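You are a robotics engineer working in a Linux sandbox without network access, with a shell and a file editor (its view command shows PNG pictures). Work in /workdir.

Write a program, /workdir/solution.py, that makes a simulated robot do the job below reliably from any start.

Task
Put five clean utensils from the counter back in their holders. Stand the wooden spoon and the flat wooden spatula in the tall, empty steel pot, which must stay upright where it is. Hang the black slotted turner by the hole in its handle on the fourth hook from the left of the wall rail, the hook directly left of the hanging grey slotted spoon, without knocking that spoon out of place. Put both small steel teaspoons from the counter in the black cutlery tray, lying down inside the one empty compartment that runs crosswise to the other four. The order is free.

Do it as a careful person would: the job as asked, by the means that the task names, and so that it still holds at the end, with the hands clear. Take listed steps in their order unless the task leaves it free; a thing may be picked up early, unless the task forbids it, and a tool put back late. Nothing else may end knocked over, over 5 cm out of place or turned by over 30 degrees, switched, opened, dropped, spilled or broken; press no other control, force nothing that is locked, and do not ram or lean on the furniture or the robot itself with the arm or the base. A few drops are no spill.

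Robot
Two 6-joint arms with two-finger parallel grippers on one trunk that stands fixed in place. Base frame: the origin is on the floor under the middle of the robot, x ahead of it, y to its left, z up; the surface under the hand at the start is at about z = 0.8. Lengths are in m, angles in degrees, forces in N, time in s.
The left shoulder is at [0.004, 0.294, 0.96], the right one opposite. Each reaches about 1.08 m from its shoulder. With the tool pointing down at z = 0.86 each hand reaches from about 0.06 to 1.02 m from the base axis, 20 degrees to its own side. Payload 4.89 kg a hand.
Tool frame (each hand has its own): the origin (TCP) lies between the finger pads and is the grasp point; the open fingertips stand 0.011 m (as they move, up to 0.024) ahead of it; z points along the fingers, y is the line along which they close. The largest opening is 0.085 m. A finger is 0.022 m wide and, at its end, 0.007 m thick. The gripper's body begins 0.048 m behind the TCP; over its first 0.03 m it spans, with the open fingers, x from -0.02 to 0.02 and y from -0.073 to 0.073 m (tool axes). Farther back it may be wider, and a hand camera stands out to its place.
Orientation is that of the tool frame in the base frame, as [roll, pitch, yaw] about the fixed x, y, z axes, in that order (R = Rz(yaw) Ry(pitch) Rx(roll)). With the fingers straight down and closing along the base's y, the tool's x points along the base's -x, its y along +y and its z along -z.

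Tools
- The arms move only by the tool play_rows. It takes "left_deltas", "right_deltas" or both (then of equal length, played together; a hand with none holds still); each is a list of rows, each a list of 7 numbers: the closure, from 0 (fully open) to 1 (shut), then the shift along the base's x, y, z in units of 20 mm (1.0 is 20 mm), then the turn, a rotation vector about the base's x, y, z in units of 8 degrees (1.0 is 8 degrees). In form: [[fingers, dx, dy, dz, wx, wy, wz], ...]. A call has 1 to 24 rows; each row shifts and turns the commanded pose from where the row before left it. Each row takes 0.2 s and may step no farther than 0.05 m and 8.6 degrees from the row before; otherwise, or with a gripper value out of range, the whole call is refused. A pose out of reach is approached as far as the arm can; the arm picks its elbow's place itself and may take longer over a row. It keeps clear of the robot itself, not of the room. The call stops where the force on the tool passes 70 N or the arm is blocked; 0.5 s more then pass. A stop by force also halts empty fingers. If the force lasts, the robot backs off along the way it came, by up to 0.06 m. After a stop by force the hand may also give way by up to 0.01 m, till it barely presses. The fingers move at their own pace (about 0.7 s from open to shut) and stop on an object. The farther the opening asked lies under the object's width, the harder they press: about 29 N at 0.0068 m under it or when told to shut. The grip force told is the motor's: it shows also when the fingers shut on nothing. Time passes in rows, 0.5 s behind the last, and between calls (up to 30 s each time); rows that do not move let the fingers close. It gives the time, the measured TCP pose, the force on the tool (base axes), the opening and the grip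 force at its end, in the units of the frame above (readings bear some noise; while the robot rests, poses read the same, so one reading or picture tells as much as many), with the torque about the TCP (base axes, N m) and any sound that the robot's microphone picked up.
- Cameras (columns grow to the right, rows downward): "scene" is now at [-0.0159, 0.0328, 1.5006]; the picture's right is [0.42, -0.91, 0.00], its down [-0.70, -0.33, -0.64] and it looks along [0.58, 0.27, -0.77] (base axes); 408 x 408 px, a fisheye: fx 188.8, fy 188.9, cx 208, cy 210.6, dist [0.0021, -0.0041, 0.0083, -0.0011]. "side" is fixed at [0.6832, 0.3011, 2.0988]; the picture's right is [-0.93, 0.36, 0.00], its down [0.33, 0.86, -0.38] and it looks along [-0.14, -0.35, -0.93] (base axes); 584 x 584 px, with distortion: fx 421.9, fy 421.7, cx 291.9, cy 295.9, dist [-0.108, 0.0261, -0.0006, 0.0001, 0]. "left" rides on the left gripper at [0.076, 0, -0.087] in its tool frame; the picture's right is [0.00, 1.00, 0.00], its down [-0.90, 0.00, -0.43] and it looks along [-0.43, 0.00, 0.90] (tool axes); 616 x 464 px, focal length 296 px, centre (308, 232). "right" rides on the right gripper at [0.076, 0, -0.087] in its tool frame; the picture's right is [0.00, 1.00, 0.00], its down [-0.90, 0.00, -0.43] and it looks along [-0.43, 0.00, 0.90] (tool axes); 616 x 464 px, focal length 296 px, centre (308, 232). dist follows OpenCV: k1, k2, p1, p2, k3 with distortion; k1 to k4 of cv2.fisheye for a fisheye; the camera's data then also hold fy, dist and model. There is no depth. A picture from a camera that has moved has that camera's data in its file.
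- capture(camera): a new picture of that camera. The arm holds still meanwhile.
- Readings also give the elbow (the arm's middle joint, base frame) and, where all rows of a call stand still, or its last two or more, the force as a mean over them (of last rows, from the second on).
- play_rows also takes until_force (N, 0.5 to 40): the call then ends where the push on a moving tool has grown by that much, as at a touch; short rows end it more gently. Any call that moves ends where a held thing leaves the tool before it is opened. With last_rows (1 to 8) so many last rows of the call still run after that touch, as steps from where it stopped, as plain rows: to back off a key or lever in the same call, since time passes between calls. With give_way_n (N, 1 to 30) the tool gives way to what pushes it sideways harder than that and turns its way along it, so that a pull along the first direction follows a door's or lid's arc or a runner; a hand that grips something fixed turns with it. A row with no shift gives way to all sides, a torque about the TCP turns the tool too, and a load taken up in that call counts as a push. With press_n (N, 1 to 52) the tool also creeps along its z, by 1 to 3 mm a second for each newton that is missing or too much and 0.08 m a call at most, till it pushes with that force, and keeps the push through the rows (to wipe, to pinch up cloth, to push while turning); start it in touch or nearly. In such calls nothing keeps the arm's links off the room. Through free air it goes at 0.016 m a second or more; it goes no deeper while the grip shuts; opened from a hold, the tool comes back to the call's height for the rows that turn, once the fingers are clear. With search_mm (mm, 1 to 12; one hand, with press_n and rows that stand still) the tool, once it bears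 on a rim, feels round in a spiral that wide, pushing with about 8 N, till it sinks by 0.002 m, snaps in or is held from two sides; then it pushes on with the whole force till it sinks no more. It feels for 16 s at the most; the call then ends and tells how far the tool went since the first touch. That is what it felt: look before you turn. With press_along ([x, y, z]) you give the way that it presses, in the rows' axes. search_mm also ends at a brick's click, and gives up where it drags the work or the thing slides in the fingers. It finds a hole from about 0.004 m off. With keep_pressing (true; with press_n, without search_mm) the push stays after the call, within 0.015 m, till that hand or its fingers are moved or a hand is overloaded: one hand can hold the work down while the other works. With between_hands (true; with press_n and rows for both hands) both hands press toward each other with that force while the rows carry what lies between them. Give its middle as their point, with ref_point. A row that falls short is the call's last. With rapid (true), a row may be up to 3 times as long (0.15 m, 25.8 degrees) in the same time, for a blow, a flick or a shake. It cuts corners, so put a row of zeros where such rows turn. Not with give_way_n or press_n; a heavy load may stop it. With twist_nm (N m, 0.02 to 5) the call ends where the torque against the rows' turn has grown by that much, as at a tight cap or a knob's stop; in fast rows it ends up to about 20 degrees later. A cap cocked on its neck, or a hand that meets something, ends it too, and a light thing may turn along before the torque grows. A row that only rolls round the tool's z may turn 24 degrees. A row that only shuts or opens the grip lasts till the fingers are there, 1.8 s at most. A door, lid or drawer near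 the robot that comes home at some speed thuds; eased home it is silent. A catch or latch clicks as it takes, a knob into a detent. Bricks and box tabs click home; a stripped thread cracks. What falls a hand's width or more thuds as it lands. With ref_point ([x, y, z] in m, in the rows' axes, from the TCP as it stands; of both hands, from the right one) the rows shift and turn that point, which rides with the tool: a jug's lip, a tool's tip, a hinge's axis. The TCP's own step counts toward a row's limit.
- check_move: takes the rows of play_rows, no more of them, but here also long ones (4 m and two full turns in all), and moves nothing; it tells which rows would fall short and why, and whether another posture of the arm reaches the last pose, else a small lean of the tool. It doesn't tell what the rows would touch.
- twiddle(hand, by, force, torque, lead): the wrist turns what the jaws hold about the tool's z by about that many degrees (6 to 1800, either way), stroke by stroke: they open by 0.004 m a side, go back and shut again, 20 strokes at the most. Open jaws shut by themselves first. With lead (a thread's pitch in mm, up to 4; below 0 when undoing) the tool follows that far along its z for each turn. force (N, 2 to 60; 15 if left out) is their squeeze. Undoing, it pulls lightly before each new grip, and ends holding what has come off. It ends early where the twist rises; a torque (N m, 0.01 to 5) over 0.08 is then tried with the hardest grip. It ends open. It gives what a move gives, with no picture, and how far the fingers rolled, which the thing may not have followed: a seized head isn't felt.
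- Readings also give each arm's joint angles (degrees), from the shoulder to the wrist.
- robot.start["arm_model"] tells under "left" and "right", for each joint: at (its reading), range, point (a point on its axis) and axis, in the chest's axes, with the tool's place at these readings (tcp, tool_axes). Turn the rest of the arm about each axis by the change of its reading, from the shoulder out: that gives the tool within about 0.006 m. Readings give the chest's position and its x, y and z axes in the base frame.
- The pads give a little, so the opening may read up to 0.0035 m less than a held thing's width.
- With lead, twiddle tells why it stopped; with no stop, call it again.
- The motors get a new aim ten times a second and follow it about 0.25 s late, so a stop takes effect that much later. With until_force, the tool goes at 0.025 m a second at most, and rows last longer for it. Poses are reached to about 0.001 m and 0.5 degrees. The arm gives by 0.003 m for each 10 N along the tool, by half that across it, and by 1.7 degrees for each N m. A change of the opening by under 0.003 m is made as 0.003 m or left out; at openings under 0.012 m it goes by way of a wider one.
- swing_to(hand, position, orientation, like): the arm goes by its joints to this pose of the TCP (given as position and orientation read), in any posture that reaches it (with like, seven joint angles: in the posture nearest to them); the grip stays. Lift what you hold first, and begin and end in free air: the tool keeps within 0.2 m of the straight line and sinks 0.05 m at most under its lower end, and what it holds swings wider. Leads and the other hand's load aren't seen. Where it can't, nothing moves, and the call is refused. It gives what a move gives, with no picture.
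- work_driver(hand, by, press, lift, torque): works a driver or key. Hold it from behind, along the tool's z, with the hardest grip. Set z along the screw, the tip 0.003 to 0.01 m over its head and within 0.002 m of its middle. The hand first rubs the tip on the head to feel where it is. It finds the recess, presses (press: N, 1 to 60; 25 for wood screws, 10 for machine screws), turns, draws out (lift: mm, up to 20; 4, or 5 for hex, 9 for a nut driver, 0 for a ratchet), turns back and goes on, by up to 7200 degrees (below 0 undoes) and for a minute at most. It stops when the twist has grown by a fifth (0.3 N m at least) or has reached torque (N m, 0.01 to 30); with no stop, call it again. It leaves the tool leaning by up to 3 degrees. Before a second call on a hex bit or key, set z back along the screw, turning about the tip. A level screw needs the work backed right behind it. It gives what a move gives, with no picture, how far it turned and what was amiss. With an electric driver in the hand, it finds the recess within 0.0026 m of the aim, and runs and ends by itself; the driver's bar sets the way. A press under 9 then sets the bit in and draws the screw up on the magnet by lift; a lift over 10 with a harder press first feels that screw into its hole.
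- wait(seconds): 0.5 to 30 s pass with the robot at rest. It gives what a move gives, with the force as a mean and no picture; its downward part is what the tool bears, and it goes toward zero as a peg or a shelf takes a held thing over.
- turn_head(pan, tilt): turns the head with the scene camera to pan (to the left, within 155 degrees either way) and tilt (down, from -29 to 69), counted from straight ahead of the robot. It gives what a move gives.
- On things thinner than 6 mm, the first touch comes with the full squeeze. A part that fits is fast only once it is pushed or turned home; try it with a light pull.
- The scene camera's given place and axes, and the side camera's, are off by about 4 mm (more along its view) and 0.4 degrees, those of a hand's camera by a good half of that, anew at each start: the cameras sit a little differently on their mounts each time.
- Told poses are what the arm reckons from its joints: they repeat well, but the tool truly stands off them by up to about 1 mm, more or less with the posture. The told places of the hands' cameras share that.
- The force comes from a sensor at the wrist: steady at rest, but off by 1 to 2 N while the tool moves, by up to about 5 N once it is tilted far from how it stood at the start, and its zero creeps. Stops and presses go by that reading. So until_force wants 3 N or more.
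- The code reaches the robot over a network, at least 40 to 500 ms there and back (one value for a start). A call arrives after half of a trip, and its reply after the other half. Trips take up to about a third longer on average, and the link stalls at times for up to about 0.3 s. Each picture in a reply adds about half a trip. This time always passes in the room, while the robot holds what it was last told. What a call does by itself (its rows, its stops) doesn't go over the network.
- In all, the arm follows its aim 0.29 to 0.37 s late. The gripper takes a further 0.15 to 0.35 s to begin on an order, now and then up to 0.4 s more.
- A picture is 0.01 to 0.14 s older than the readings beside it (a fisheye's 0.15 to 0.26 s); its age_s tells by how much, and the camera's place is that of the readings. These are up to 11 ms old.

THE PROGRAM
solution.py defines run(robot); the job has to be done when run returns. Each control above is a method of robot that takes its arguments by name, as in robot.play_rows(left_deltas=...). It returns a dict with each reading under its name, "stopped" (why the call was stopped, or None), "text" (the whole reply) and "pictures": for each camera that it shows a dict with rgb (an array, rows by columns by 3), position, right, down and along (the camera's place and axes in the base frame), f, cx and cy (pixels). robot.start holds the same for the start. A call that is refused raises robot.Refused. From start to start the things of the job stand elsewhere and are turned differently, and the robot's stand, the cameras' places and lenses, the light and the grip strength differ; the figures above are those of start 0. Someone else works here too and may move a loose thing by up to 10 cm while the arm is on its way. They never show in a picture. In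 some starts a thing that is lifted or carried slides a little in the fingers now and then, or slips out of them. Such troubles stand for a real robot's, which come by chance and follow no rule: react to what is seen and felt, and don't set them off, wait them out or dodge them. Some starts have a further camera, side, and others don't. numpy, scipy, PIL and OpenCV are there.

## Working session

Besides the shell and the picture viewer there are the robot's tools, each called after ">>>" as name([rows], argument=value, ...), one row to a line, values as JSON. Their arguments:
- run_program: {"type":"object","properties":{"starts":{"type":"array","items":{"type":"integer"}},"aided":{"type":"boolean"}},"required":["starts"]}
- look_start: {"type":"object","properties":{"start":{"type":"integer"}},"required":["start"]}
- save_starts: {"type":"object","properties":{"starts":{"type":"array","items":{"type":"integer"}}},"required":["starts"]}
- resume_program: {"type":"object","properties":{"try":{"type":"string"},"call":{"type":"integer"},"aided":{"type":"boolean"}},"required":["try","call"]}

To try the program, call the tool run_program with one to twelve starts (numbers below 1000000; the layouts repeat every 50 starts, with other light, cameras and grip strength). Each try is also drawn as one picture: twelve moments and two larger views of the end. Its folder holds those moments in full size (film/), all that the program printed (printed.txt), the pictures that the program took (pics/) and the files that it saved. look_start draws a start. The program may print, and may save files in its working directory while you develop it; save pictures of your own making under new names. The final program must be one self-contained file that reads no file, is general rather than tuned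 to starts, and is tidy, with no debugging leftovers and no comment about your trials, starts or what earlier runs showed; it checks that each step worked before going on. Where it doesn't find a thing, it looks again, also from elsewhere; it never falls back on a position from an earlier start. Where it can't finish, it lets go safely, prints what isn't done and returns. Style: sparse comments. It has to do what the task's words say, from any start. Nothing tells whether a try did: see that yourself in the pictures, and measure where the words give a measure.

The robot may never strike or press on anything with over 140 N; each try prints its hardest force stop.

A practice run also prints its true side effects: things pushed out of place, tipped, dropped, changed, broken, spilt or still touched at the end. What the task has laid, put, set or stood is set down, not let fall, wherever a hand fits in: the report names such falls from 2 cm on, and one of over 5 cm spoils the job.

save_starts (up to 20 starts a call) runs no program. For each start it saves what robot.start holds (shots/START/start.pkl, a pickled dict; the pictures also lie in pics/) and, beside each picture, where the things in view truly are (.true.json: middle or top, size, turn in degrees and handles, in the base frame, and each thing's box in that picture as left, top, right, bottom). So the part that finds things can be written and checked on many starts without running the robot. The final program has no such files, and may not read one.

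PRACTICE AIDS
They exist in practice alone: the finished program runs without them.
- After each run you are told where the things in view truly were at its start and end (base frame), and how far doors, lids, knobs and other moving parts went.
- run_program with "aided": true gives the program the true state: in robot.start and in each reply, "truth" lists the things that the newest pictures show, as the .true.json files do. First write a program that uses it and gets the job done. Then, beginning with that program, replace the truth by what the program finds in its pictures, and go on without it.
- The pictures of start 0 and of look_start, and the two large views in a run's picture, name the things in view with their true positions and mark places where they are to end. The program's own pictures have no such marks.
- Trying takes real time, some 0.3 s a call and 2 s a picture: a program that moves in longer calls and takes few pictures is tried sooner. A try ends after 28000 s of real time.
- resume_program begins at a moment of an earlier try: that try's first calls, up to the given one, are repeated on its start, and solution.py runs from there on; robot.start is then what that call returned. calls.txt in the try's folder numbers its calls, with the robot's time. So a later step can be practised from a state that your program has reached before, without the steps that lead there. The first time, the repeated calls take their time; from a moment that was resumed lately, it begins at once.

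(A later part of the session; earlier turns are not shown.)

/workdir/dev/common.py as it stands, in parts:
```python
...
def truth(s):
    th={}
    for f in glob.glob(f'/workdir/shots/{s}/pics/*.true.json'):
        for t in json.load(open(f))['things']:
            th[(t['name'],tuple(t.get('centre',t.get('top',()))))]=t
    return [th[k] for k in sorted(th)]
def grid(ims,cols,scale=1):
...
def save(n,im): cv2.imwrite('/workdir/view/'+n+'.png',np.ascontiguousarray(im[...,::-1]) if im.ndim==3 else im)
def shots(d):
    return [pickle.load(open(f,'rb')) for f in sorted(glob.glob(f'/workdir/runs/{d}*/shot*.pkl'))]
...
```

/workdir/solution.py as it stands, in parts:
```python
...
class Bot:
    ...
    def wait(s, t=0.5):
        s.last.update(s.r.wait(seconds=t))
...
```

```bash
cd /workdir; cat dev/kin.py; cat dev/t7.py; cat dev/path.py; cat dev/sh.py; tail -40 solution.py
```

```text
import numpy as np
from scipy.spatial.transform import Rotation as Rot
from common import load
M=load(0)['arm_model']
def rv(a,deg): return Rot.from_rotvec(np.radians(deg)*np.asarray(a,float)).as_matrix()
def fk(h,q,full=False):
    m=M[h]; R=np.eye(3); t=np.array([0,0,0.96]); pts=[]; axs=[]
    for i in range(7):
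        a=np.array(m['axis'][i]); p=np.array(m['point'][i])
        pts.append(R@p+t); axs.append(R@a)
        Ri=rv(a,q[i]-m['at'][i]); t=t+R@(p-Ri@p); R=R@Ri
    P=R@np.array(m['tcp'])+t; RR=R@np.array(m['tool_axes']).T
    return (P,RR,np.array(pts),np.array(axs)) if full else (P,RR)
def ik(h,P,R,q0=None):
    q=np.array([20,20,0,70,120,90,0.] if q0 is None else q0,float)
    for it in range(100):
        p,r,pts,axs=fk(h,q,True)
        e=np.r_[P-p,0.3*Rot.from_matrix(R@r.T).as_rotvec()]
        if np.linalg.norm(e)<1e-5: break
        J=np.vstack([np.cross(axs,p-pts).T,0.3*axs.T])
        dq=J.T@np.linalg.solve(J@J.T+1e-5*np.eye(6),e)
        dq*=min(1,0.3/np.abs(dq).max()); q+=np.degrees(dq); q[3]=max(q[3],2)
    return q,np.linalg.norm(e)
from kin import *
from base1 import tool,rot,Y,Z
def reach(h,P,R):
    s=np.array([0.06,0.42 if h=='left' else -0.42,0.96]); W=P-0.2422*R[:,2]-s
    sg=1 if h=='right' else -1
    az=np.arctan2(W[1],W[0])-sg*np.arcsin(0.127/np.hypot(W[0],W[1]))
    ax=np.array([-np.sin(az),np.cos(az),0]); d5=np.cross(R[:,2],ax); d5/=np.linalg.norm(d5)
    w1=W-0.1001*d5-sg*0.127*ax
    return np.linalg.norm(w1), w1+s
for tip in [(0.923,-0.007,1.4225),(0.923,-0.057,1.4225),(0.873,-0.007,1.4225)]:
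  for g in (0.095,0.135):
    for gam in (17.5,22.5,27.5):
      for head in (0,10):
        o=[]
        for dx,dz,beta in [(-3,12,70),(-3,12,66),(-3,12,62),(12,-18,10),(14,-19,2)]:
            th=90-beta+gam; hd=head if beta>50 else 0
            R=rot(Z,hd)@tool(180,-th); u=rot(Z,hd)@np.array([np.sin(np.radians(beta)),0,np.cos(np.radians(beta))])
            P=np.array(tip)+[dx/1000,0,dz/1000]-g*u-0.016*R[:,2]
            o.append(round(reach('right',P,R)[0],3))
        print(tip,g,gam,head,np.array(o))
q,e=ik('right',P,R); print(q,fk('right',q,True)[2][4],reach('right',P,R))
import numpy as np
# wire centre line relative to the prong tip, mm
def wire():
    pts=[np.array([0,0.])]; ang=np.radians(-84)
    for s in np.arange(0,45,0.25):
        if 12.5<s: ang=min(ang+0.25/7.0,0)
        pts.append(pts[-1]+0.25*np.array([np.cos(ang),np.sin(ang)]))
    return np.array(pts)
W=wire()
def clear(c,beta,L=11,t=14,d=3.5):
    b=np.radians(beta); u=np.array([np.sin(b),np.cos(b)]); n=np.array([-np.cos(b),np.sin(b)])
    q=W[:140]-c; a=q@u; h=q@n
    dx=L/2-np.abs(a); dy=np.abs(h)-t/2
    dist=np.where(dy<0,dx,np.where(dx>0,np.hypot(dx,dy),dy))
    dist=np.where((a>15),9,dist)
    return dist.min()-d/2
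if __name__=='__main__':
  print(W[::16].round(1).tolist())
  for bmax in (70,62,55):
    print('bmax',bmax)
    for s in range(0,30,3):
        i=int(s*4); p=W[i]; tg=W[i+1]-W[i]; nr=np.array([-tg[1],tg[0]])/0.25
        best=max((clear(p+o*nr,b),b,o) for b in range(0,bmax+1) for o in np.arange(-4,4,0.1))
        print(s,np.round(p+best[2]*nr,1),best[1],round(best[0],2))
import sys
from common import *
d=sys.argv[1]; sel=[int(x) for x in sys.argv[2].split(',')]; cols=int(sys.argv[3]); sc=float(sys.argv[4]) if len(sys.argv)>4 else 1
fs=sorted(glob.glob(f'/workdir/runs/{d}*/shot*.pkl'))
ims=[]
for i in sel:
    p=pickle.load(open(fs[i],'rb')); im=p['rgb'].copy()
    cv2.putText(im,f"{i} {p['tag']}",(3,14),0,0.5,(255,255,0),1); ims.append(im)
save('a',grid(ims,cols,sc))
        R = R0 if R is None else R
        d = np.asarray(p) - p0; w = Rot.from_matrix(R @ R0.T).as_rotvec(degrees=True)
        n = int(np.ceil(max(np.linalg.norm(d) / 0.045, np.linalg.norm(w) / 8.0, 1e-6) / speed))
        ts = list(np.arange(1, n + 1) / n) + ([] if k else [1, 1])
        return s.poses(h, [(p0 + d * t, Rot.from_rotvec(w * t, degrees=True).as_matrix() @ R0) for t in ts], **k)
    def grip(s, h, c):
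        s.closure[h] = c
        return s.poses(h, [s.aim[h]])
    def wait(s, t=0.5):
        s.last.update(s.r.wait(seconds=t))
    def shot(s, cam, tag=''):
        r = s.r.capture(camera=cam); s.last.update(r)
        p = dict(r['pictures'][cam]); p['tag'] = tag; p['cam'] = cam
        p['read'] = {k: v for k, v in s.last.items() if k != 'pictures'}
        with open(f'shot{s.n:03d}_{tag}.pkl', 'wb') as f: pickle.dump(p, f)
        s.n += 1
        return p
    def show(s, h, tag=''):
        print(tag, s.last['clock'], s.last[h + '_position'], s.last[h + '_orientation'], np.round(s.last[h + '_joint angles']).astype(int), 'F', s.last[h + '_contact_force'], 'T', s.last[h + '_torque'], 'w', s.last[h+'_gripper_width'], s.last[h+'_gripper_force'])
    def true(s, name):
        return [t for t in s.last['truth']['things'] if t['name'] == name] if isinstance(s.last['truth'], dict) else [t for t in s.last['truth'] if t['name'] == name]

def run(robot):
    b = Bot(robot)
    def both(goals):
        n = 1; ds = {}
        for h, (p, R) in goals.items():
            p0, R0 = b.aim[h]
            ds[h] = (np.asarray(p) - p0, Rot.from_matrix(R @ R0.T).as_rotvec(degrees=True))
            n = max(n, int(np.ceil(np.linalg.norm(ds[h][0]) / 0.045)), int(np.ceil(np.linalg.norm(ds[h][1]) / 8)))
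            b.aim[h] = (np.asarray(p, float), R)
        rows = {h + '_deltas': [[0., *map(float, d / n / 0.02), *map(float, w / n / 8)]] * n + [[0.] * 7] * 2 for h, (d, w) in ds.items()}
        b.last.update(robot.play_rows(**rows))
        if b.last['stopped']: print(b.last['stopped'])
    for x in (0.34, 0.57):
        both({'left': ([x, 0.18, 1.14], tool(180)), 'right': ([x, -0.2, 1.14], tool(180))})
        b.shot('left', 'survey'); b.shot('right', 'survey')
    both({'left': ([0.58, 0.12, 1.36], tool(180, -80)), 'right': ([0.58, -0.17, 1.36], tool(180, -80))})
    b.show('left'); b.show('right')
    b.shot('left', 'rail'); b.shot('right', 'rail')
```

View /workdir/start0/pics/000_scene.png

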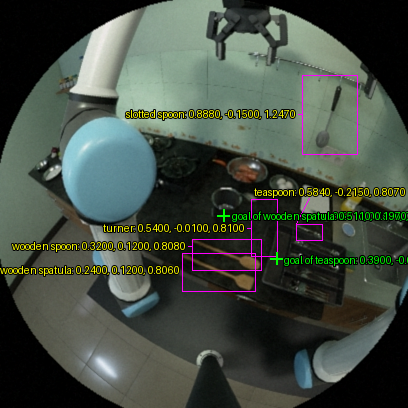

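```bash
cd /workdir/dev; python sh.py 008_start0 0,1,2,3,4,5 2; python - <<'E'
from common import *
for t in truth(0): print(t)
E
```

```text
{'name': 'cutlery tray', 'top': [0.39, -0.092, 0.804], 'size': [0.262, 0.056], 'yaw': 0.0}
{'name': 'fourth utensil rail hook', 'top': [0.887, -0.057, 1.405], 'size': [0.008, 0.015], 'yaw': -90.0}
{'name': 'oil pot', 'top': [0.511, 0.197, 0.804], 'size': [0.085, 0.085], 'yaw': -5.0}
{'name': 'slotted spoon', 'centre': [0.888, -0.15, 1.247], 'size': [0.324, 0.066, 0.023], 'yaw': 173.0, 'tilt': 92, 'foot_top_z': [1.085, 1.41], 'handles': [[0.889, -0.15, 1.351]], 'box': [158, 381, 193, 435]}
{'name': 'teaspoon', 'centre': [0.584, -0.215, 0.807], 'size': [0.14, 0.029, 0.014], 'yaw': -100.0, 'tilt': 0, 'foot_top_z': [0.8, 0.814], 'handles': [[0.587, -0.196, 0.807]], 'box': [153, 207, 206, 219]}
{'name': 'teaspoon', 'centre': [0.663, 0.157, 0.807], 'size': [0.14, 0.029, 0.014], 'yaw': 89.0, 'tilt': 0, 'foot_top_z': [0.8, 0.814], 'handles': [[0.663, 0.138, 0.807]], 'box': [291, 236, 340, 245]}
{'name': 'turner', 'centre': [0.54, -0.01, 0.81], 'size': [0.327, 0.077, 0.019], 'yaw': -180.0, 'tilt': 0, 'foot_top_z': [0.8, 0.819], 'handles': [[0.645, -0.01, 0.809]], 'box': [232, 135, 265, 254]}
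{'name': 'wooden spatula', 'centre': [0.24, 0.12, 0.806], 'size': [0.297, 0.057, 0.011], 'yaw': -90.0, 'tilt': 0, 'foot_top_z': [0.8, 0.811], 'handles': [[0.24, 0.181, 0.806]], 'box': [234, 56, 369, 85]}
{'name': 'wooden spoon', 'centre': [0.32, 0.12, 0.808], 'size': [0.299, 0.048, 0.016], 'yaw': -90.0, 'tilt': 0, 'foot_top_z': [0.8, 0.816], 'handles': [[0.32, 0.179, 0.806]], 'box': [237, 98, 365, 121]}
```

View /workdir/view/a.png

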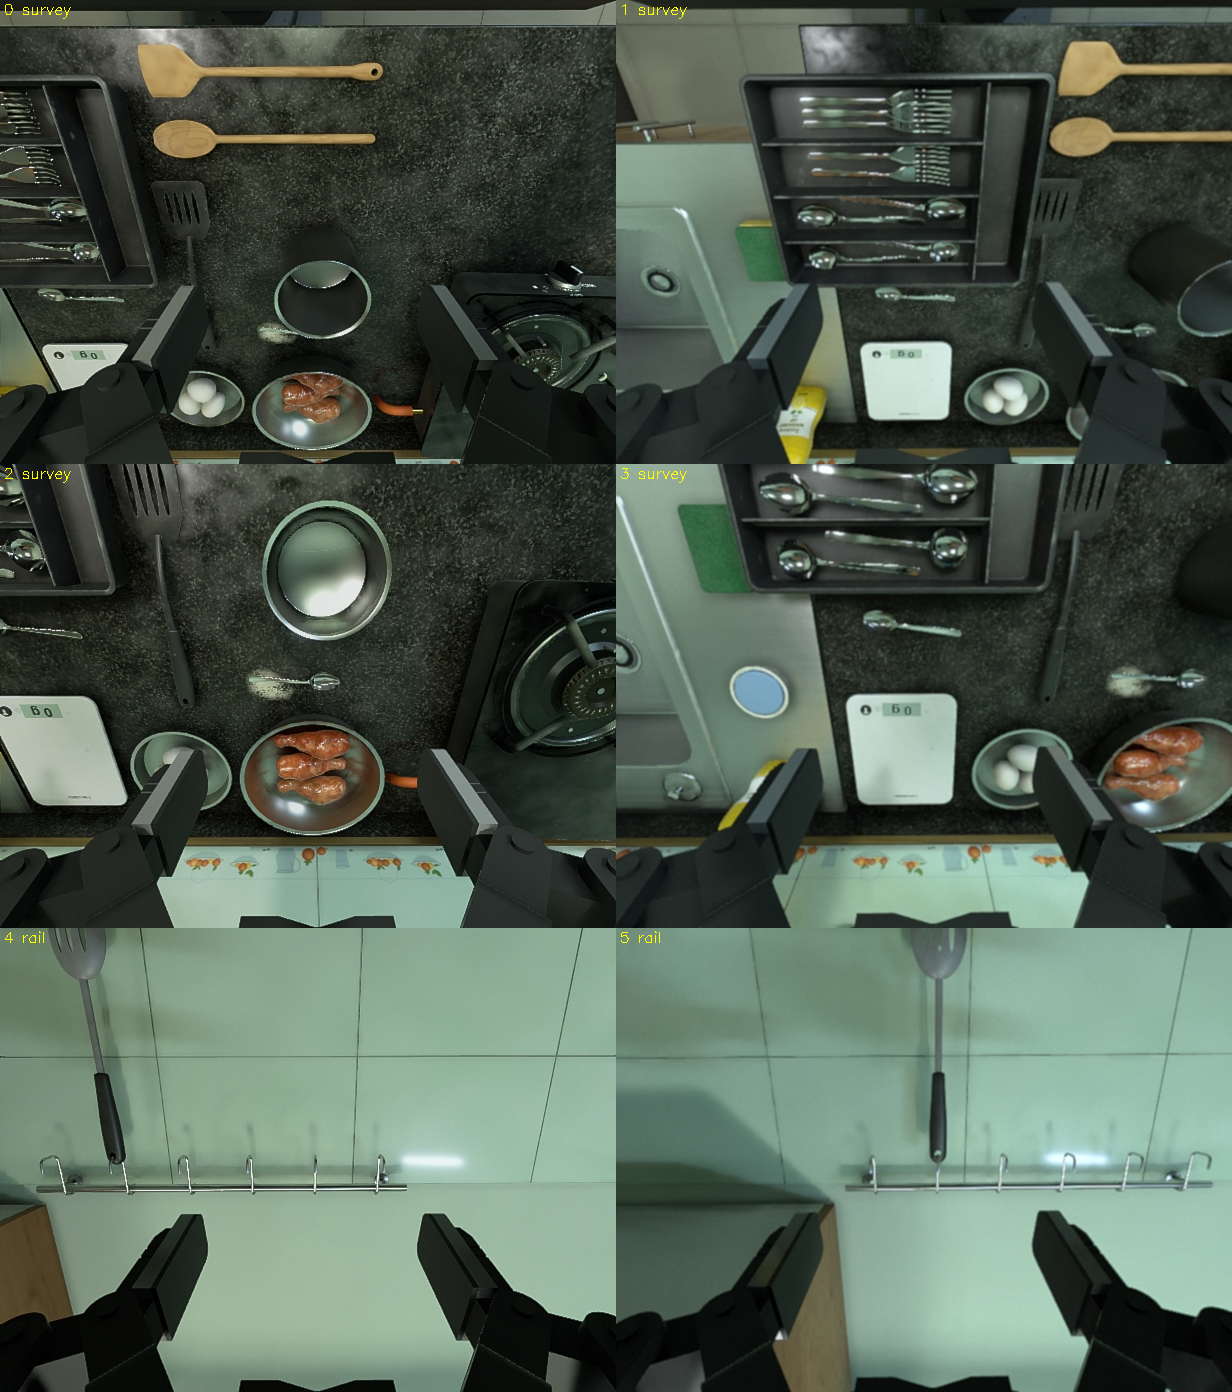

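```bash
mkdir -p /workdir/src && cd /workdir/src && cat > a_core.py <<'E'
import cv2
import numpy as np
from scipy import ndimage, optimize
from scipy.spatial.transform import Rotation

X, Y, Z = np.eye(3)
COUNTER = 0.8
FULL_OPENING = 0.085


class Setback(Exception):
    """A step did not work out; the job may be tried again."""


# ---------------------------------------------------------------- geometry

def unit(v):
    return np.asarray(v, float) / np.linalg.norm(v)


def wrap(degrees):
    return (degrees + 180) % 360 - 180


def spin(vector):
    return Rotation.from_rotvec(vector, degrees=True).as_matrix()


def spin_of(R):
    return Rotation.from_matrix(R).as_rotvec(degrees=True)


def bearing(degrees):
    return spin(Z * degrees)[:, 0]


def azimuth(v):
    return np.degrees(np.arctan2(v[1], v[0]))


def tool(heading, pitch=0.0, roll=0.0):
    """Fingers down, camera towards heading; pitch swings the fingers towards the camera's side."""
    return spin(Z * heading) @ spin(Y * -pitch) @ spin(X * roll) @ np.diag([1.0, -1.0, -1.0])


def swing_and_heading(R):
    axis = np.cross(-Z, R[:, 2])
    size = np.linalg.norm(axis)
    swing = axis * np.degrees(np.arctan2(size, -R[2, 2])) / max(size, 1e-9)
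    return swing, azimuth(spin(-swing) @ R[:, 0])


def tip_ahead(opening):
    return np.sqrt(0.0573 ** 2 - (opening / 2 - 0.006) ** 2) - 0.0333

E
cat > b_arm.py <<'E'

# ---------------------------------------------------------------- arms

class Arm:
    def __init__(self, robot, readings, side):
        self.robot, self.readings, self.side = robot, readings, side
        self.sign = 1 if side == 'left' else -1
        self.shoulder = np.array([0.06, 0.42 * self.sign, 0.96])
        self.closure = 1 - min(self.width / FULL_OPENING, 1)
        self.aim = self.pose

    def read(self, name):
        return np.array(self.readings[f'{self.side}_{name}'], float)

    @property
    def pose(self):
        return self.read('position'), Rotation.from_euler('xyz', self.read('orientation'), degrees=True).as_matrix()

    @property
    def width(self):
        return float(self.read('gripper_width'))

    @property
    def force(self):
        return self.read('contact_force')

    def plane(self, p, R):
        """Azimuth of the upright plane in which the arm folds."""
        wrist = p - 0.2422 * R[:, 2] - self.shoulder
        return azimuth(wrist) + self.sign * np.degrees(np.arcsin(0.127 / max(np.hypot(*wrist[:2]), 0.128)))

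    def stretch(self, p, R):
        axis = bearing(self.plane(p, R) + 90)
        wrist = p - 0.2422 * R[:, 2] - 0.1 * unit(np.cross(R[:, 2], axis)) + self.sign * 0.127 * axis
        return np.linalg.norm(wrist - self.shoulder)

    def twist(self, p, R):
        """Roughly the last joint's angle from the middle of its range."""
        return wrap(swing_and_heading(R)[1] - self.plane(p, R) - 180)

    def play(self, poses, **options):
        """Runs through the poses, one a row. Returns why it stopped early, or None."""
        for first in range(0, len(poses), 24):
            rows = []
            for p, R in poses[first:first + 24]:
                step = (self.closure, *(p - self.aim[0]) / 0.02, *spin_of(R @ self.aim[1].T) / 8)
                rows.append([float(v) for v in step])
                self.aim = p, R
            self.readings.update(self.robot.play_rows(**{self.side + '_deltas': rows}, **options))
            if self.readings['stopped']:
                self.aim = self.pose
                return self.readings['stopped']
        return None

    def line(self, start, end, pace):
        """Poses from start to end, turning the way round that the wrist allows."""
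        ends = [np.r_[p, swing_and_heading(R)[0], self.plane(p, R) + 180 + self.twist(p, R)] for p, R in (start, end)]
        change = ends[1] - ends[0]
        turn = np.linalg.norm(change[3:6]) + abs(change[6])
        count = int(max(np.linalg.norm(change[:3]) / 0.045, turn / 8) / pace) + 1
        return [(v[:3], spin(v[3:6]) @ tool(v[6])) for v in np.linspace(*ends, count + 1)[1:]]

    def move(self, p, R=None, via=(), pace=1.0):
        self.aim = self.pose
        stops = [self.aim, *via, (np.asarray(p, float), self.aim[1] if R is None else R)]
        poses = [pose for leg in zip(stops, stops[1:]) for pose in self.line(*leg, pace)]
        stopped = self.play(poses + poses[-1:] * 2)
        if stopped or np.linalg.norm(self.pose[0] - p) > 0.01:
            raise Setback(f'the {self.side} arm did not get through: {stopped}')

    def shift(self, step, pace=1.0):
        self.move(self.pose[0] + step, pace=pace)

    def feel(self, step, force=4.0, row=0.002):
        """Creeps along step till it touches something. Returns whether it did."""
        p, R = self.aim = self.pose
        count = int(np.linalg.norm(step) / row) + 1
        return bool(self.play([(p + step * k / count, R) for k in range(1, count + 1)], until_force=force))

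    def grip(self, opening):
        self.closure = 1 - opening / FULL_OPENING
        self.play([self.aim] * 2)

    def rest(self, seconds=0.5):
        self.readings.update(self.robot.wait(seconds=seconds))

E
cat > x_dbg.py <<'E'

import pickle
class Dbg:
    n = 0
def true(rd, name):
    t = rd['truth']; t = t['things'] if isinstance(t, dict) else t
    return [x for x in t if x['name'] == name]
def shot(robot, rd, cam, tag=''):
    r = robot.capture(camera=cam); rd.update(r)
    p = dict(r['pictures'][cam]); p['tag'] = tag; p['cam'] = cam
    p['read'] = {k: v for k, v in rd.items() if k != 'pictures'}
    with open(f'shot{Dbg.n:03d}_{tag}.pkl', 'wb') as f: pickle.dump(p, f)
    Dbg.n += 1
    return p
def show(a, tag=''):
    print(tag, round(a.readings['clock'],1), a.read('position'), a.read('orientation'), 'j7', a.read('joint angles')[-1], 'tw', round(a.twist(*a.pose)), 'F', a.force, 'w', a.width, a.read('gripper_force'), a.readings.get('stopped') or '')
def cam_pose(eye, target, top):
    a = unit(np.subtract(target, eye)); up = unit(top - a * (a @ top))
    c, s = 0.9025, 0.4308
    x = c * up - s * a; z = s * up + c * a
    R = np.column_stack([x, np.cross(z, x), z])
    return np.asarray(eye) - R @ [0.076, 0, -0.087], R
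E
cat > e1.py <<'E'

def run(robot):
    rd = dict(robot.start)
    L, Rt = Arm(robot, rd, 'left'), Arm(robot, rd, 'right')
    spoons = true(rd, 'teaspoon'); tray = np.array(true(rd, 'cutlery tray')[0]['top'])
    pot = np.array(true(rd, 'oil pot')[0]['top'])
    woods = [true(rd, n)[0] for n in ('wooden spatula', 'wooden spoon')]
    L.move([0.45, 0.45, 1.25], tool(180))
    a = Rt
    for t, end in zip(sorted(spoons, key=lambda t: t['centre'][1]), (180, 0)):
        c = np.array(t['centre']); yaw = t['yaw']
        g = c - 0.019 * bearing(yaw); g[2] = 0.8
        R = tool(yaw)
        a.closure = 1 - 0.03 / 0.085
        a.move(g + Z * 0.2, R); shot(robot, rd, 'right', 'hover')
        a.move(g + Z * 0.07); shot(robot, rd, 'right', 'pre')
        a.move(g + Z * 0.031, pace=0.5)
        print(a.feel(-Z * 0.015)); show(a, 'touch')
        a.shift(Z * 0.002); a.grip(0); show(a, 'grip')
        a.shift(Z * 0.1, pace=0.5); show(a, 'up'); shot(robot, rd, 'right', 'held')
        print(true(rd, 'teaspoon'))
        goal = tray + bearing(end) * (0.047 - 0.019)
        a.shift(Z * 0.07)
        a.move([*goal[:2], 0.95], tool(end + 5)); shot(robot, rd, 'right', 'over')
        a.move([*goal[:2], 0.86], pace=0.5)
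        print(a.feel(-Z * 0.04)); show(a, 'down'); shot(robot, rd, 'right', 'down')
        a.shift(Z * 0.004); a.grip(0.014); show(a, 'open')
        a.shift(Z * 0.15, pace=0.5); shot(robot, rd, 'right', 'after')
    for t, lean in zip(woods, (65, -25)):
        c = np.array(t['centre']); yaw = t['yaw']; u = bearing(yaw)
        g = c - 0.065 * u; g[2] = 0.8
        R = tool(yaw, 20)
        a.closure = 1 - 0.04 / 0.085
        a.move(g + Z * 0.22, R, via=[(np.r_[a.pose[0][:2], 1.15], a.pose[1])]); shot(robot, rd, 'right', 'hover')
        g = g + 0.0055 * Z - R @ [0.004, 0, 0.018]
        a.move(g + Z * 0.05); shot(robot, rd, 'right', 'pre')
        a.move(g + Z * 0.01, pace=0.5)
        print(a.feel(-Z * 0.02)); show(a, 'touch')
        a.shift(Z * 0.0025); a.grip(0); show(a, 'grip')
        p, R = a.pose
        foot = R.T @ (np.r_[c[:2], 0.805] + 0.15 * u - p)
        a.shift(Z * 0.1, pace=0.5); show(a, 'up'); shot(robot, rd, 'right', 'held')
        tilt = 20
        R = tool(180 + lean, -(90 - tilt - 20))
        base = pot + bearing(lean) * 0.008
        a.move(pot + Z * 0.15 - R @ foot, R, via=[(a.pose[0] + Z * 0.15, a.pose[1])]); show(a, 'over'); shot(robot, rd, 'right', 'over')
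        L.move(*cam_pose(pot + [0.0, 0.25, 0.36], pot + Z * 0.08, -Z)); shot(robot, rd, 'left', 'over')
        ax = unit(R @ [-np.cos(np.radians(20)), 0, -np.sin(np.radians(20))])
        base = pot + bearing(lean) * 0.002
        a.move(base + ax * 0.11 - R @ foot, pace=0.5)
        a.move(base + ax * 0.02 - R @ foot, pace=0.3); show(a, 'in')
        print(a.feel(-Z * 0.03, 3)); show(a, 'down'); shot(robot, rd, 'left', 'down'); shot(robot, rd, 'right', 'down')
        a.grip(0.02); a.grip(0.04); shot(robot, rd, 'left', 'open')
        a.shift(-R[:, 2] * 0.1, pace=0.5); shot(robot, rd, 'left', 'after'); print(true(rd, t['name']))
        a.rest(10); shot(robot, rd, 'left', 'later'); print(true(rd, t['name']))
        L.move([0.45, 0.45, 1.25], tool(180))
E
cat a_core.py b_arm.py x_dbg.py e1.py > ../solution.py
```

```text
(no output)
```

>>> run_program(starts=[0], aided=true)

```text
start 0: the program crashed; ended at 44 s after 30 calls; force stops 0; side effects: none; picture: runs/009_start0/film.png
truly, at the start (base frame, m): wooden spoon middle [0.32, 0.12, 0.808], turned -90.0 degrees; oil pot top [0.511, 0.197, 0.804], turned -5.0 degrees; wooden spatula middle [0.24, 0.12, 0.806], turned -90.0 degrees; turner middle [0.54, -0.01, 0.81], turned -180.0 degrees; fourth utensil rail hook top [0.887, -0.057, 1.405], turned -90.0 degrees; teaspoon middle [0.663, 0.157, 0.807], turned 89.0 degrees; cutlery tray top [0.39, -0.092, 0.804], turned 0.0 degrees; teaspoon middle [0.584, -0.215, 0.807], turned -100.0 degrees; slotted spoon middle [0.888, -0.15, 1.247], turned 173.0 degrees
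truly, at the end (base frame, m): wooden spoon middle [0.32, 0.12, 0.808], turned -90.0 degrees; oil pot top [0.511, 0.197, 0.804], turned -5.0 degrees; wooden spatula middle [0.24, 0.12, 0.806], turned -90.0 degrees; turner middle [0.54, -0.01, 0.81], turned -180.0 degrees; fourth utensil rail hook top [0.887, -0.057, 1.405], turned -90.0 degrees; teaspoon middle [0.664, 0.157, 0.807], turned 89.0 degrees; cutlery tray top [0.39, -0.092, 0.804], turned 0.0 degrees; teaspoon middle [0.343, -0.094, 0.811], turned -175.0 degrees; slotted spoon middle [0.888, -0.15, 1.247], turned 173.0 degrees; marinated drumstick middle [0.772, 0.185, 0.826], turned -88.0 degrees; steel pot for used oil middle [0.511, 0.197, 0.858], turned -5.0 degrees; marinated drumstick middle [0.815, 0.185, 0.824], turned 92.0 degrees; marinade bowl middle [0.817, 0.186, 0.832], turned -90.0 degrees; marinated drumstick middle [0.869, 0.185, 0.824], turned -87.0 degrees; egg middle [0.797, -0.034, 0.824], turned 140.0 degrees; egg middle [0.84, -0.015, 0.824], turned 40.0 degrees
truly, parts that move: right burner knob turns from 0 (shut) to 170 (open) degrees: -0 at the start, -0 to -0 on the way, -0 at the end; kitchen scale tare button slides from 0 (shut) to 2 (open) mm: -0 at the start, -0 to -0 on the way, -0 at the end; top right unit drawer slides from 0 (shut) to 595 (open) mm: 0 at the start, 0 to 0 on the way, 0 at the end
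True
touch 11.2 [ 0.5872 -0.1963  0.8239] [ 179.9    0.  -100. ] j7 -70.6 tw 70 F [0.1 0.  0.8] w 0.0299 0.0 stopped in row 6 (right hand): the force on the tool changed by as much as was asked; the commanded pose now lies on the row's line, as far along as the tool got
grip 14.1 [ 0.5874 -0.1963  0.826 ] [ 1.799e+02  1.000e-01 -1.000e+02] j7 -70.6 tw 70 F [0.6 0.  0.1] w 0.0077 28.9 
up 16.1 [ 0.5874 -0.1967  0.9255] [ 1.799e+02  1.000e-01 -1.000e+02] j7 -70.6 tw 70 F [ 0.  -0.4 -0.6] w 0.0077 28.9 
[{'name': 'teaspoon', 'centre': [0.663, 0.157, 0.807], 'size': [0.14, 0.029, 0.014], 'yaw': 89.0, 'tilt': 0, 'foot_top_z': [0.8, 0.814], 'handles': [[0.663, 0.138, 0.807]]}, {'name': 'teaspoon', 'centre': [0.584, -0.215, 0.907], 'size': [0.14, 0.029, 0.014], 'yaw': -100.0, 'tilt': 0, 'foot_top_z': [0.9, 0.914], 'handles': [[0.587, -0.196, 0.906]]}]
True
down 26.7 [ 0.362  -0.092   0.8298] [-1.797e+02 -1.000e-01 -1.748e+02] j7 24.8 tw -26 F [-0.6  0.2  1.6] w 0.0077 28.9 stopped in row 18 (right hand): the force on the tool changed by as much as was asked; the commanded pose now lies on the row's line, as far along as the tool got
open 29.5 [ 0.3619 -0.0919  0.8339] [-179.7    0.  -174.8] j7 24.8 tw -26 F [ 1.   0.2 -0.1] w 0.0143 0.0 
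True
touch 40.0 [0.6622 0.1381 0.8304] [ 1.796e+02 -1.000e-01  8.890e+01] j7 124.6 tw -125 F [-1.6 -0.1  0.7] w 0.0299 0.1 stopped in row 3 (right hand): the force on the tool changed by as much as was asked; the commanded pose now lies on the row's line, as far along as the tool got
grip 43.1 [0.6629 0.1384 0.8341] [179.5  -0.2  88.9] j7 124.5 tw -125 F [0.  0.  4.1] w 0.0 19.2 
Traceback (most recent call last):
  File "solution.py", line 183, in run
    a.shift(Z * 0.1, pace=0.5); show(a, 'up'); shot(robot, rd, 'right', 'held')
    ~~~~~~~^^^^^^^^^^^^^^^^^^^
  File "solution.py", line 127, in shift
    self.move(self.pose[0] + step, pace=pace)
    ~~~~~~~~~^^^^^^^^^^^^^^^^^^^^^^^^^^^^^^^^
  File "solution.py", line 124, in move
    raise Setback(f'the {self.side} arm did not get through: {stopped}')
<run_path>.Setback: the right arm did not get through: stopped in row 3 (right hand): the held thing left the tool; the commanded pose is now the measured one
```

```bash
cd /workdir/dev; python sh.py 009_start0 1,2,4,5,6,7 2 0.9
```

```text
(no output)
```

View /workdir/view/a.png

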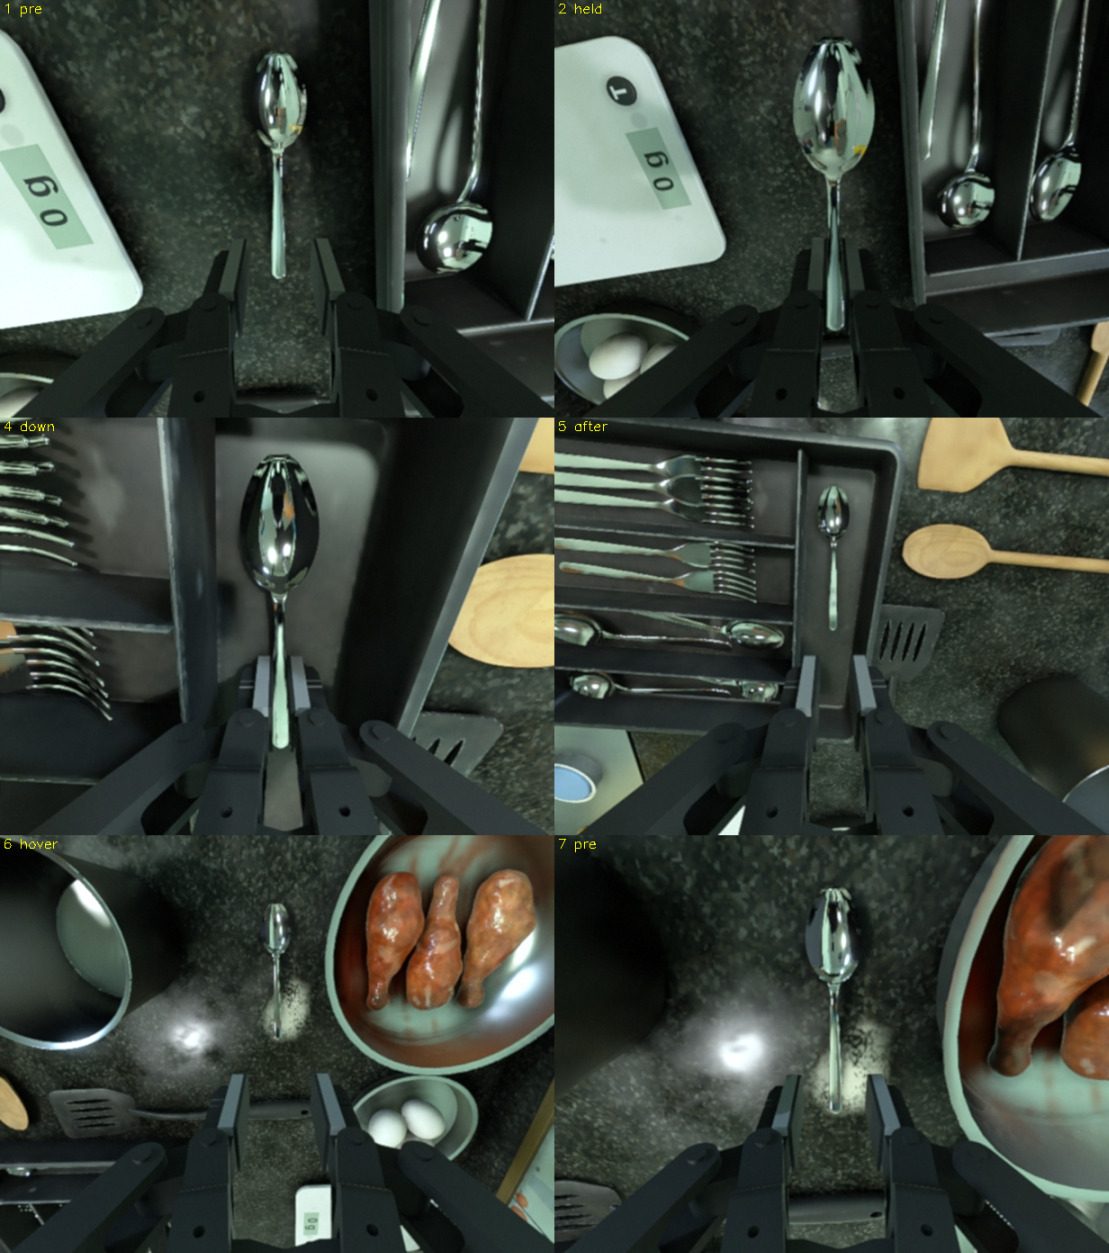

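```bash
cd /workdir/src && python - <<'E'
s=open('e1.py').read()
i=s.index('    for t, end in zip(sorted'); j=s.index('    for t, lean in zip')
s=s[:i]+s[j:]
s=s.replace("print(true(rd, t['name']))","print([(x['centre'],x['tilt'],x['yaw']) for x in true(rd, t['name'])])")
open('e2.py','w').write(s)
E
cat a_core.py b_arm.py x_dbg.py e2.py > ../solution.py
```

```text
(no output)
```

>>> run_program(starts=[0], aided=true)

```text
start 0: the program ran to its end; ended at 103 s after 56 calls; force stops 0; side effects: none; picture: runs/010_start0/film.png
truly, at the start (base frame, m): wooden spoon middle [0.32, 0.12, 0.808], turned -90.0 degrees; oil pot top [0.511, 0.197, 0.804], turned -5.0 degrees; wooden spatula middle [0.24, 0.12, 0.806], turned -90.0 degrees; turner middle [0.54, -0.01, 0.81], turned -180.0 degrees; fourth utensil rail hook top [0.887, -0.057, 1.405], turned -90.0 degrees; teaspoon middle [0.663, 0.157, 0.807], turned 89.0 degrees; cutlery tray top [0.39, -0.092, 0.804], turned 0.0 degrees; teaspoon middle [0.584, -0.215, 0.807], turned -100.0 degrees; slotted spoon middle [0.888, -0.15, 1.247], turned 173.0 degrees
truly, at the end (base frame, m): wooden spoon middle [0.641, 0.138, 0.809], turned 112.0 degrees; oil pot top [0.511, 0.197, 0.804], turned -5.0 degrees; wooden spatula middle [0.528, 0.243, 0.914], turned -113.0 degrees; turner middle [0.54, -0.01, 0.81], turned -180.0 degrees; fourth utensil rail hook top [0.887, -0.057, 1.405], turned -90.0 degrees; teaspoon middle [0.663, 0.156, 0.807], turned 86.0 degrees; cutlery tray top [0.39, -0.092, 0.804], turned 0.0 degrees; teaspoon middle [0.584, -0.215, 0.807], turned -100.0 degrees; slotted spoon middle [0.888, -0.15, 1.247], turned 173.0 degrees; steel pot for used oil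 middle [0.511, 0.197, 0.858], turned -5.0 degrees; pan support middle [0.632, 0.511, 0.912], turned -94.0 degrees; marinated drumstick middle [0.77, 0.184, 0.826], turned -89.0 degrees; right burner knob middle [0.511, 0.557, 0.858], turned to -0.0 degrees (shut 0.0, open 170.0); marinade bowl middle [0.815, 0.185, 0.832], turned -90.0 degrees; marinated drumstick middle [0.813, 0.184, 0.824], turned 92.0 degrees
truly, parts that move: right burner knob turns from 0 (shut) to 170 (open) degrees: -0 at the start, -0 to -0 on the way, -0 at the end; top right unit drawer slides from 0 (shut) to 595 (open) mm: 0 at the start, 0 to 0 on the way, 0 at the end; middle burner knob turns from 0 (shut) to 170 (open) degrees: -0 at the start, -0 to -0 on the way, -0 at the end
True
touch 13.5 [0.2401 0.1949 0.8252] [180.  -20.1 -90.1] j7 -23.8 tw 25 F [-0.4 -0.8  0. ] w 0.0405 0.2 stopped in row 6 (right hand): the force on the tool changed by as much as was asked; the commanded pose now lies on the row's line, as far along as the tool got
grip 16.4 [0.2399 0.1949 0.8273] [-179.9  -20.1  -90.1] j7 -23.8 tw 24 F [ 0.4 -0.8  0.1] w 0.0123 28.5 
up 18.4 [0.2399 0.1953 0.9277] [-179.9  -20.   -90.1] j7 -23.7 tw 24 F [ 0.  -0.4 -1.3] w 0.0123 29.0 
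over 22.7 [0.5337 0.2478 1.1729] [-179.6   50.1 -114.6] j7 -17.2 tw 25 F [ 0.6  1.8 -1.1] w 0.0123 28.3 
in 30.8 [0.5385 0.2556 1.0419] [ 179.9   49.8 -115. ] j7 -17.0 tw 25 F [ 0.9  2.  -1. ] w 0.0123 28.8 
True
down 33.9 [0.5385 0.2559 1.0214] [ 179.9   49.8 -115. ] j7 -16.9 tw 25 F [ 0.9  2.  -0.8] w 0.0123 29.2 stopped in row 13 (right hand): the force on the tool changed by as much as was asked; the commanded pose now lies on the row's line, as far along as the tool got
[([0.533, 0.241, 0.914], 47, -114.0)]
[([0.533, 0.241, 0.914], 47, -114.0)]
True
touch 62.6 [0.3203 0.1945 0.8253] [-179.9  -19.8  -89.9] j7 -29.4 tw 30 F [ 0.2 -0.6  0.5] w 0.04 0.1 stopped in row 6 (right hand): the force on the tool changed by as much as was asked; the commanded pose now lies on the row's line, as far along as the tool got
grip 65.4 [0.3202 0.1944 0.8271] [-179.9  -19.9  -89.9] j7 -29.4 tw 30 F [-0.1  0.4 -0.2] w 0.0123 29.3 
up 67.5 [0.3205 0.1946 0.9273] [-179.9  -19.8  -89.9] j7 -29.4 tw 30 F [ 0.  -0.7 -1.9] w 0.0123 29.1 
over 74.2 [0.5616 0.1713 1.1721] [-179.8   50.1  155.3] j7 71.8 tw -79 F [-0.3  1.1 -3.6] w 0.0123 29.2 
in 82.3 [0.5707 0.1684 1.0501] [179.3  51.2 154.4] j7 71.0 tw -79 F [ 5.5 -2.8 14.6] w 0.0121 29.0 
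True
down 83.4 [0.5702 0.1688 1.0501] [179.5  50.5 154.6] j7 71.1 tw -78 F [-0.1  1.  -1.9] w 0.0121 28.4 stopped in row 3 (right hand): the force on the tool changed by as much as was asked; the commanded pose now lies on the row's line, as far along as the tool got
[([0.641, 0.138, 0.809], 13, 112.0)]
[([0.641, 0.138, 0.809], 13, 112.0)]
```

```bash
cd /workdir/dev; python sh.py 010_start0 4,5,6,7,8,13,14,15,16,17,18,19 3 0.7
```

```text
(no output)
```

View /workdir/view/a.png

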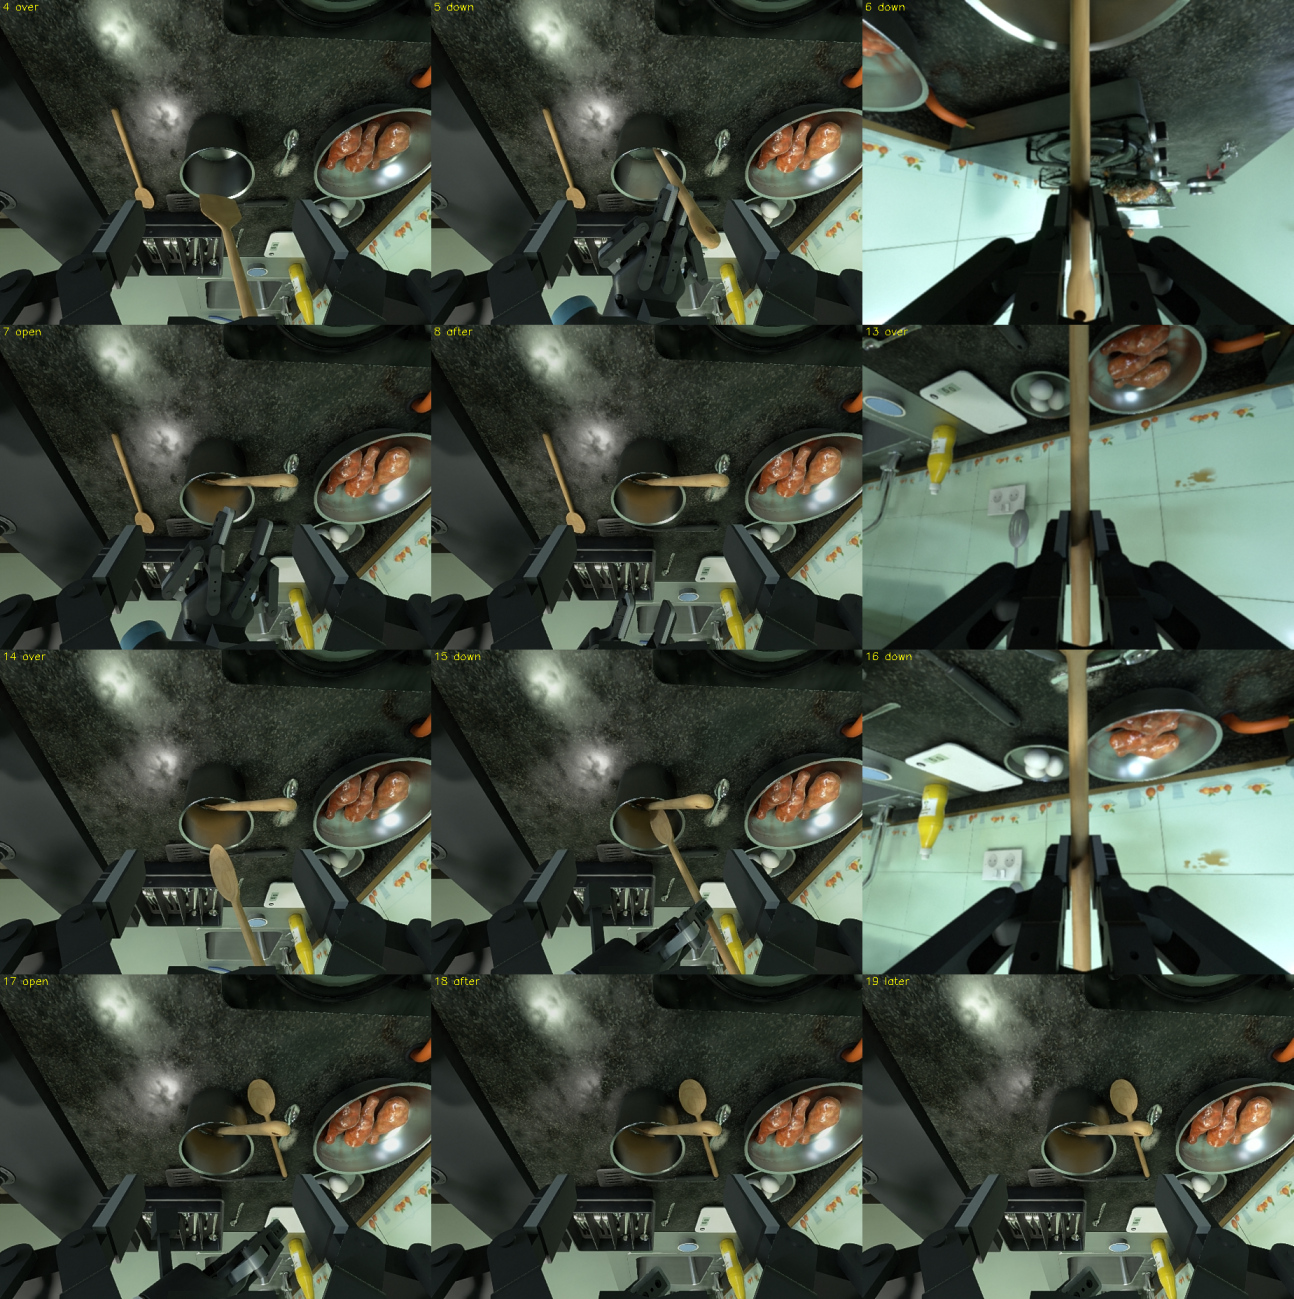

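```bash
cd /workdir/dev; python - <<'E'
from common import *
S=shots('010_start0')
ims=[]
for i in (4,5,7,14,15,17):
    p=S[i]; im=cv2.resize(p['rgb'][170:370,220:450],None,fx=2,fy=2,interpolation=cv2.INTER_CUBIC)
    im=(255*(im/255.)**0.7).astype(np.uint8); ims.append(im)
    t=p['read']['truth']; t=t['things'] if isinstance(t,dict) else t
    print(i,[(x['name'],x['centre'],x['tilt'],x['yaw'],x['foot_top_z']) for x in t if 'wood' in x['name']])
save('a',grid(ims,3))
E
cat ../runs/010_start0/calls.txt | sed -n 38,50p | cut -c1-200
```

```text
4 [('wooden spoon', [0.32, 0.12, 0.808], 0, -90.0, [0.8, 0.816]), ('wooden spatula', [0.531, 0.243, 1.094], 70, -115.0, [0.952, 1.237])]
5 [('wooden spoon', [0.32, 0.12, 0.808], 0, -90.0, [0.8, 0.816]), ('wooden spatula', [0.535, 0.251, 0.944], 70, -116.0, [0.802, 1.085])]
7 [('wooden spoon', [0.32, 0.12, 0.808], 0, -90.0, [0.8, 0.816]), ('wooden spatula', [0.533, 0.241, 0.914], 47, -114.0, [0.799, 1.028])]
14 [('wooden spoon', [0.555, 0.174, 1.095], 70, 156.0, [0.952, 1.238]), ('wooden spatula', [0.533, 0.241, 0.914], 47, -114.0, [0.799, 1.028])]
15 [('wooden spoon', [0.57, 0.169, 0.993], 69, 156.0, [0.85, 1.136]), ('wooden spatula', [0.526, 0.244, 0.914], 49, -110.0, [0.797, 1.031])]
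17 [('wooden spoon', [0.641, 0.138, 0.809], 13, 112.0, [0.793, 0.825]), ('wooden spatula', [0.528, 0.243, 0.914], 49, -113.0, [0.796, 1.032])]
38 67.5 s capture
39 73.0 s play_rows
40 74.2 s play_rows
41 74.2 s capture
42 78.1 s play_rows
43 78.2 s capture
44 79.8 s play_rows
45 82.3 s play_rows
46 83.4 s play_rows
47 83.4 s capture
48 83.5 s capture
49 84.8 s play_rows
50 86.4 s play_rows
```

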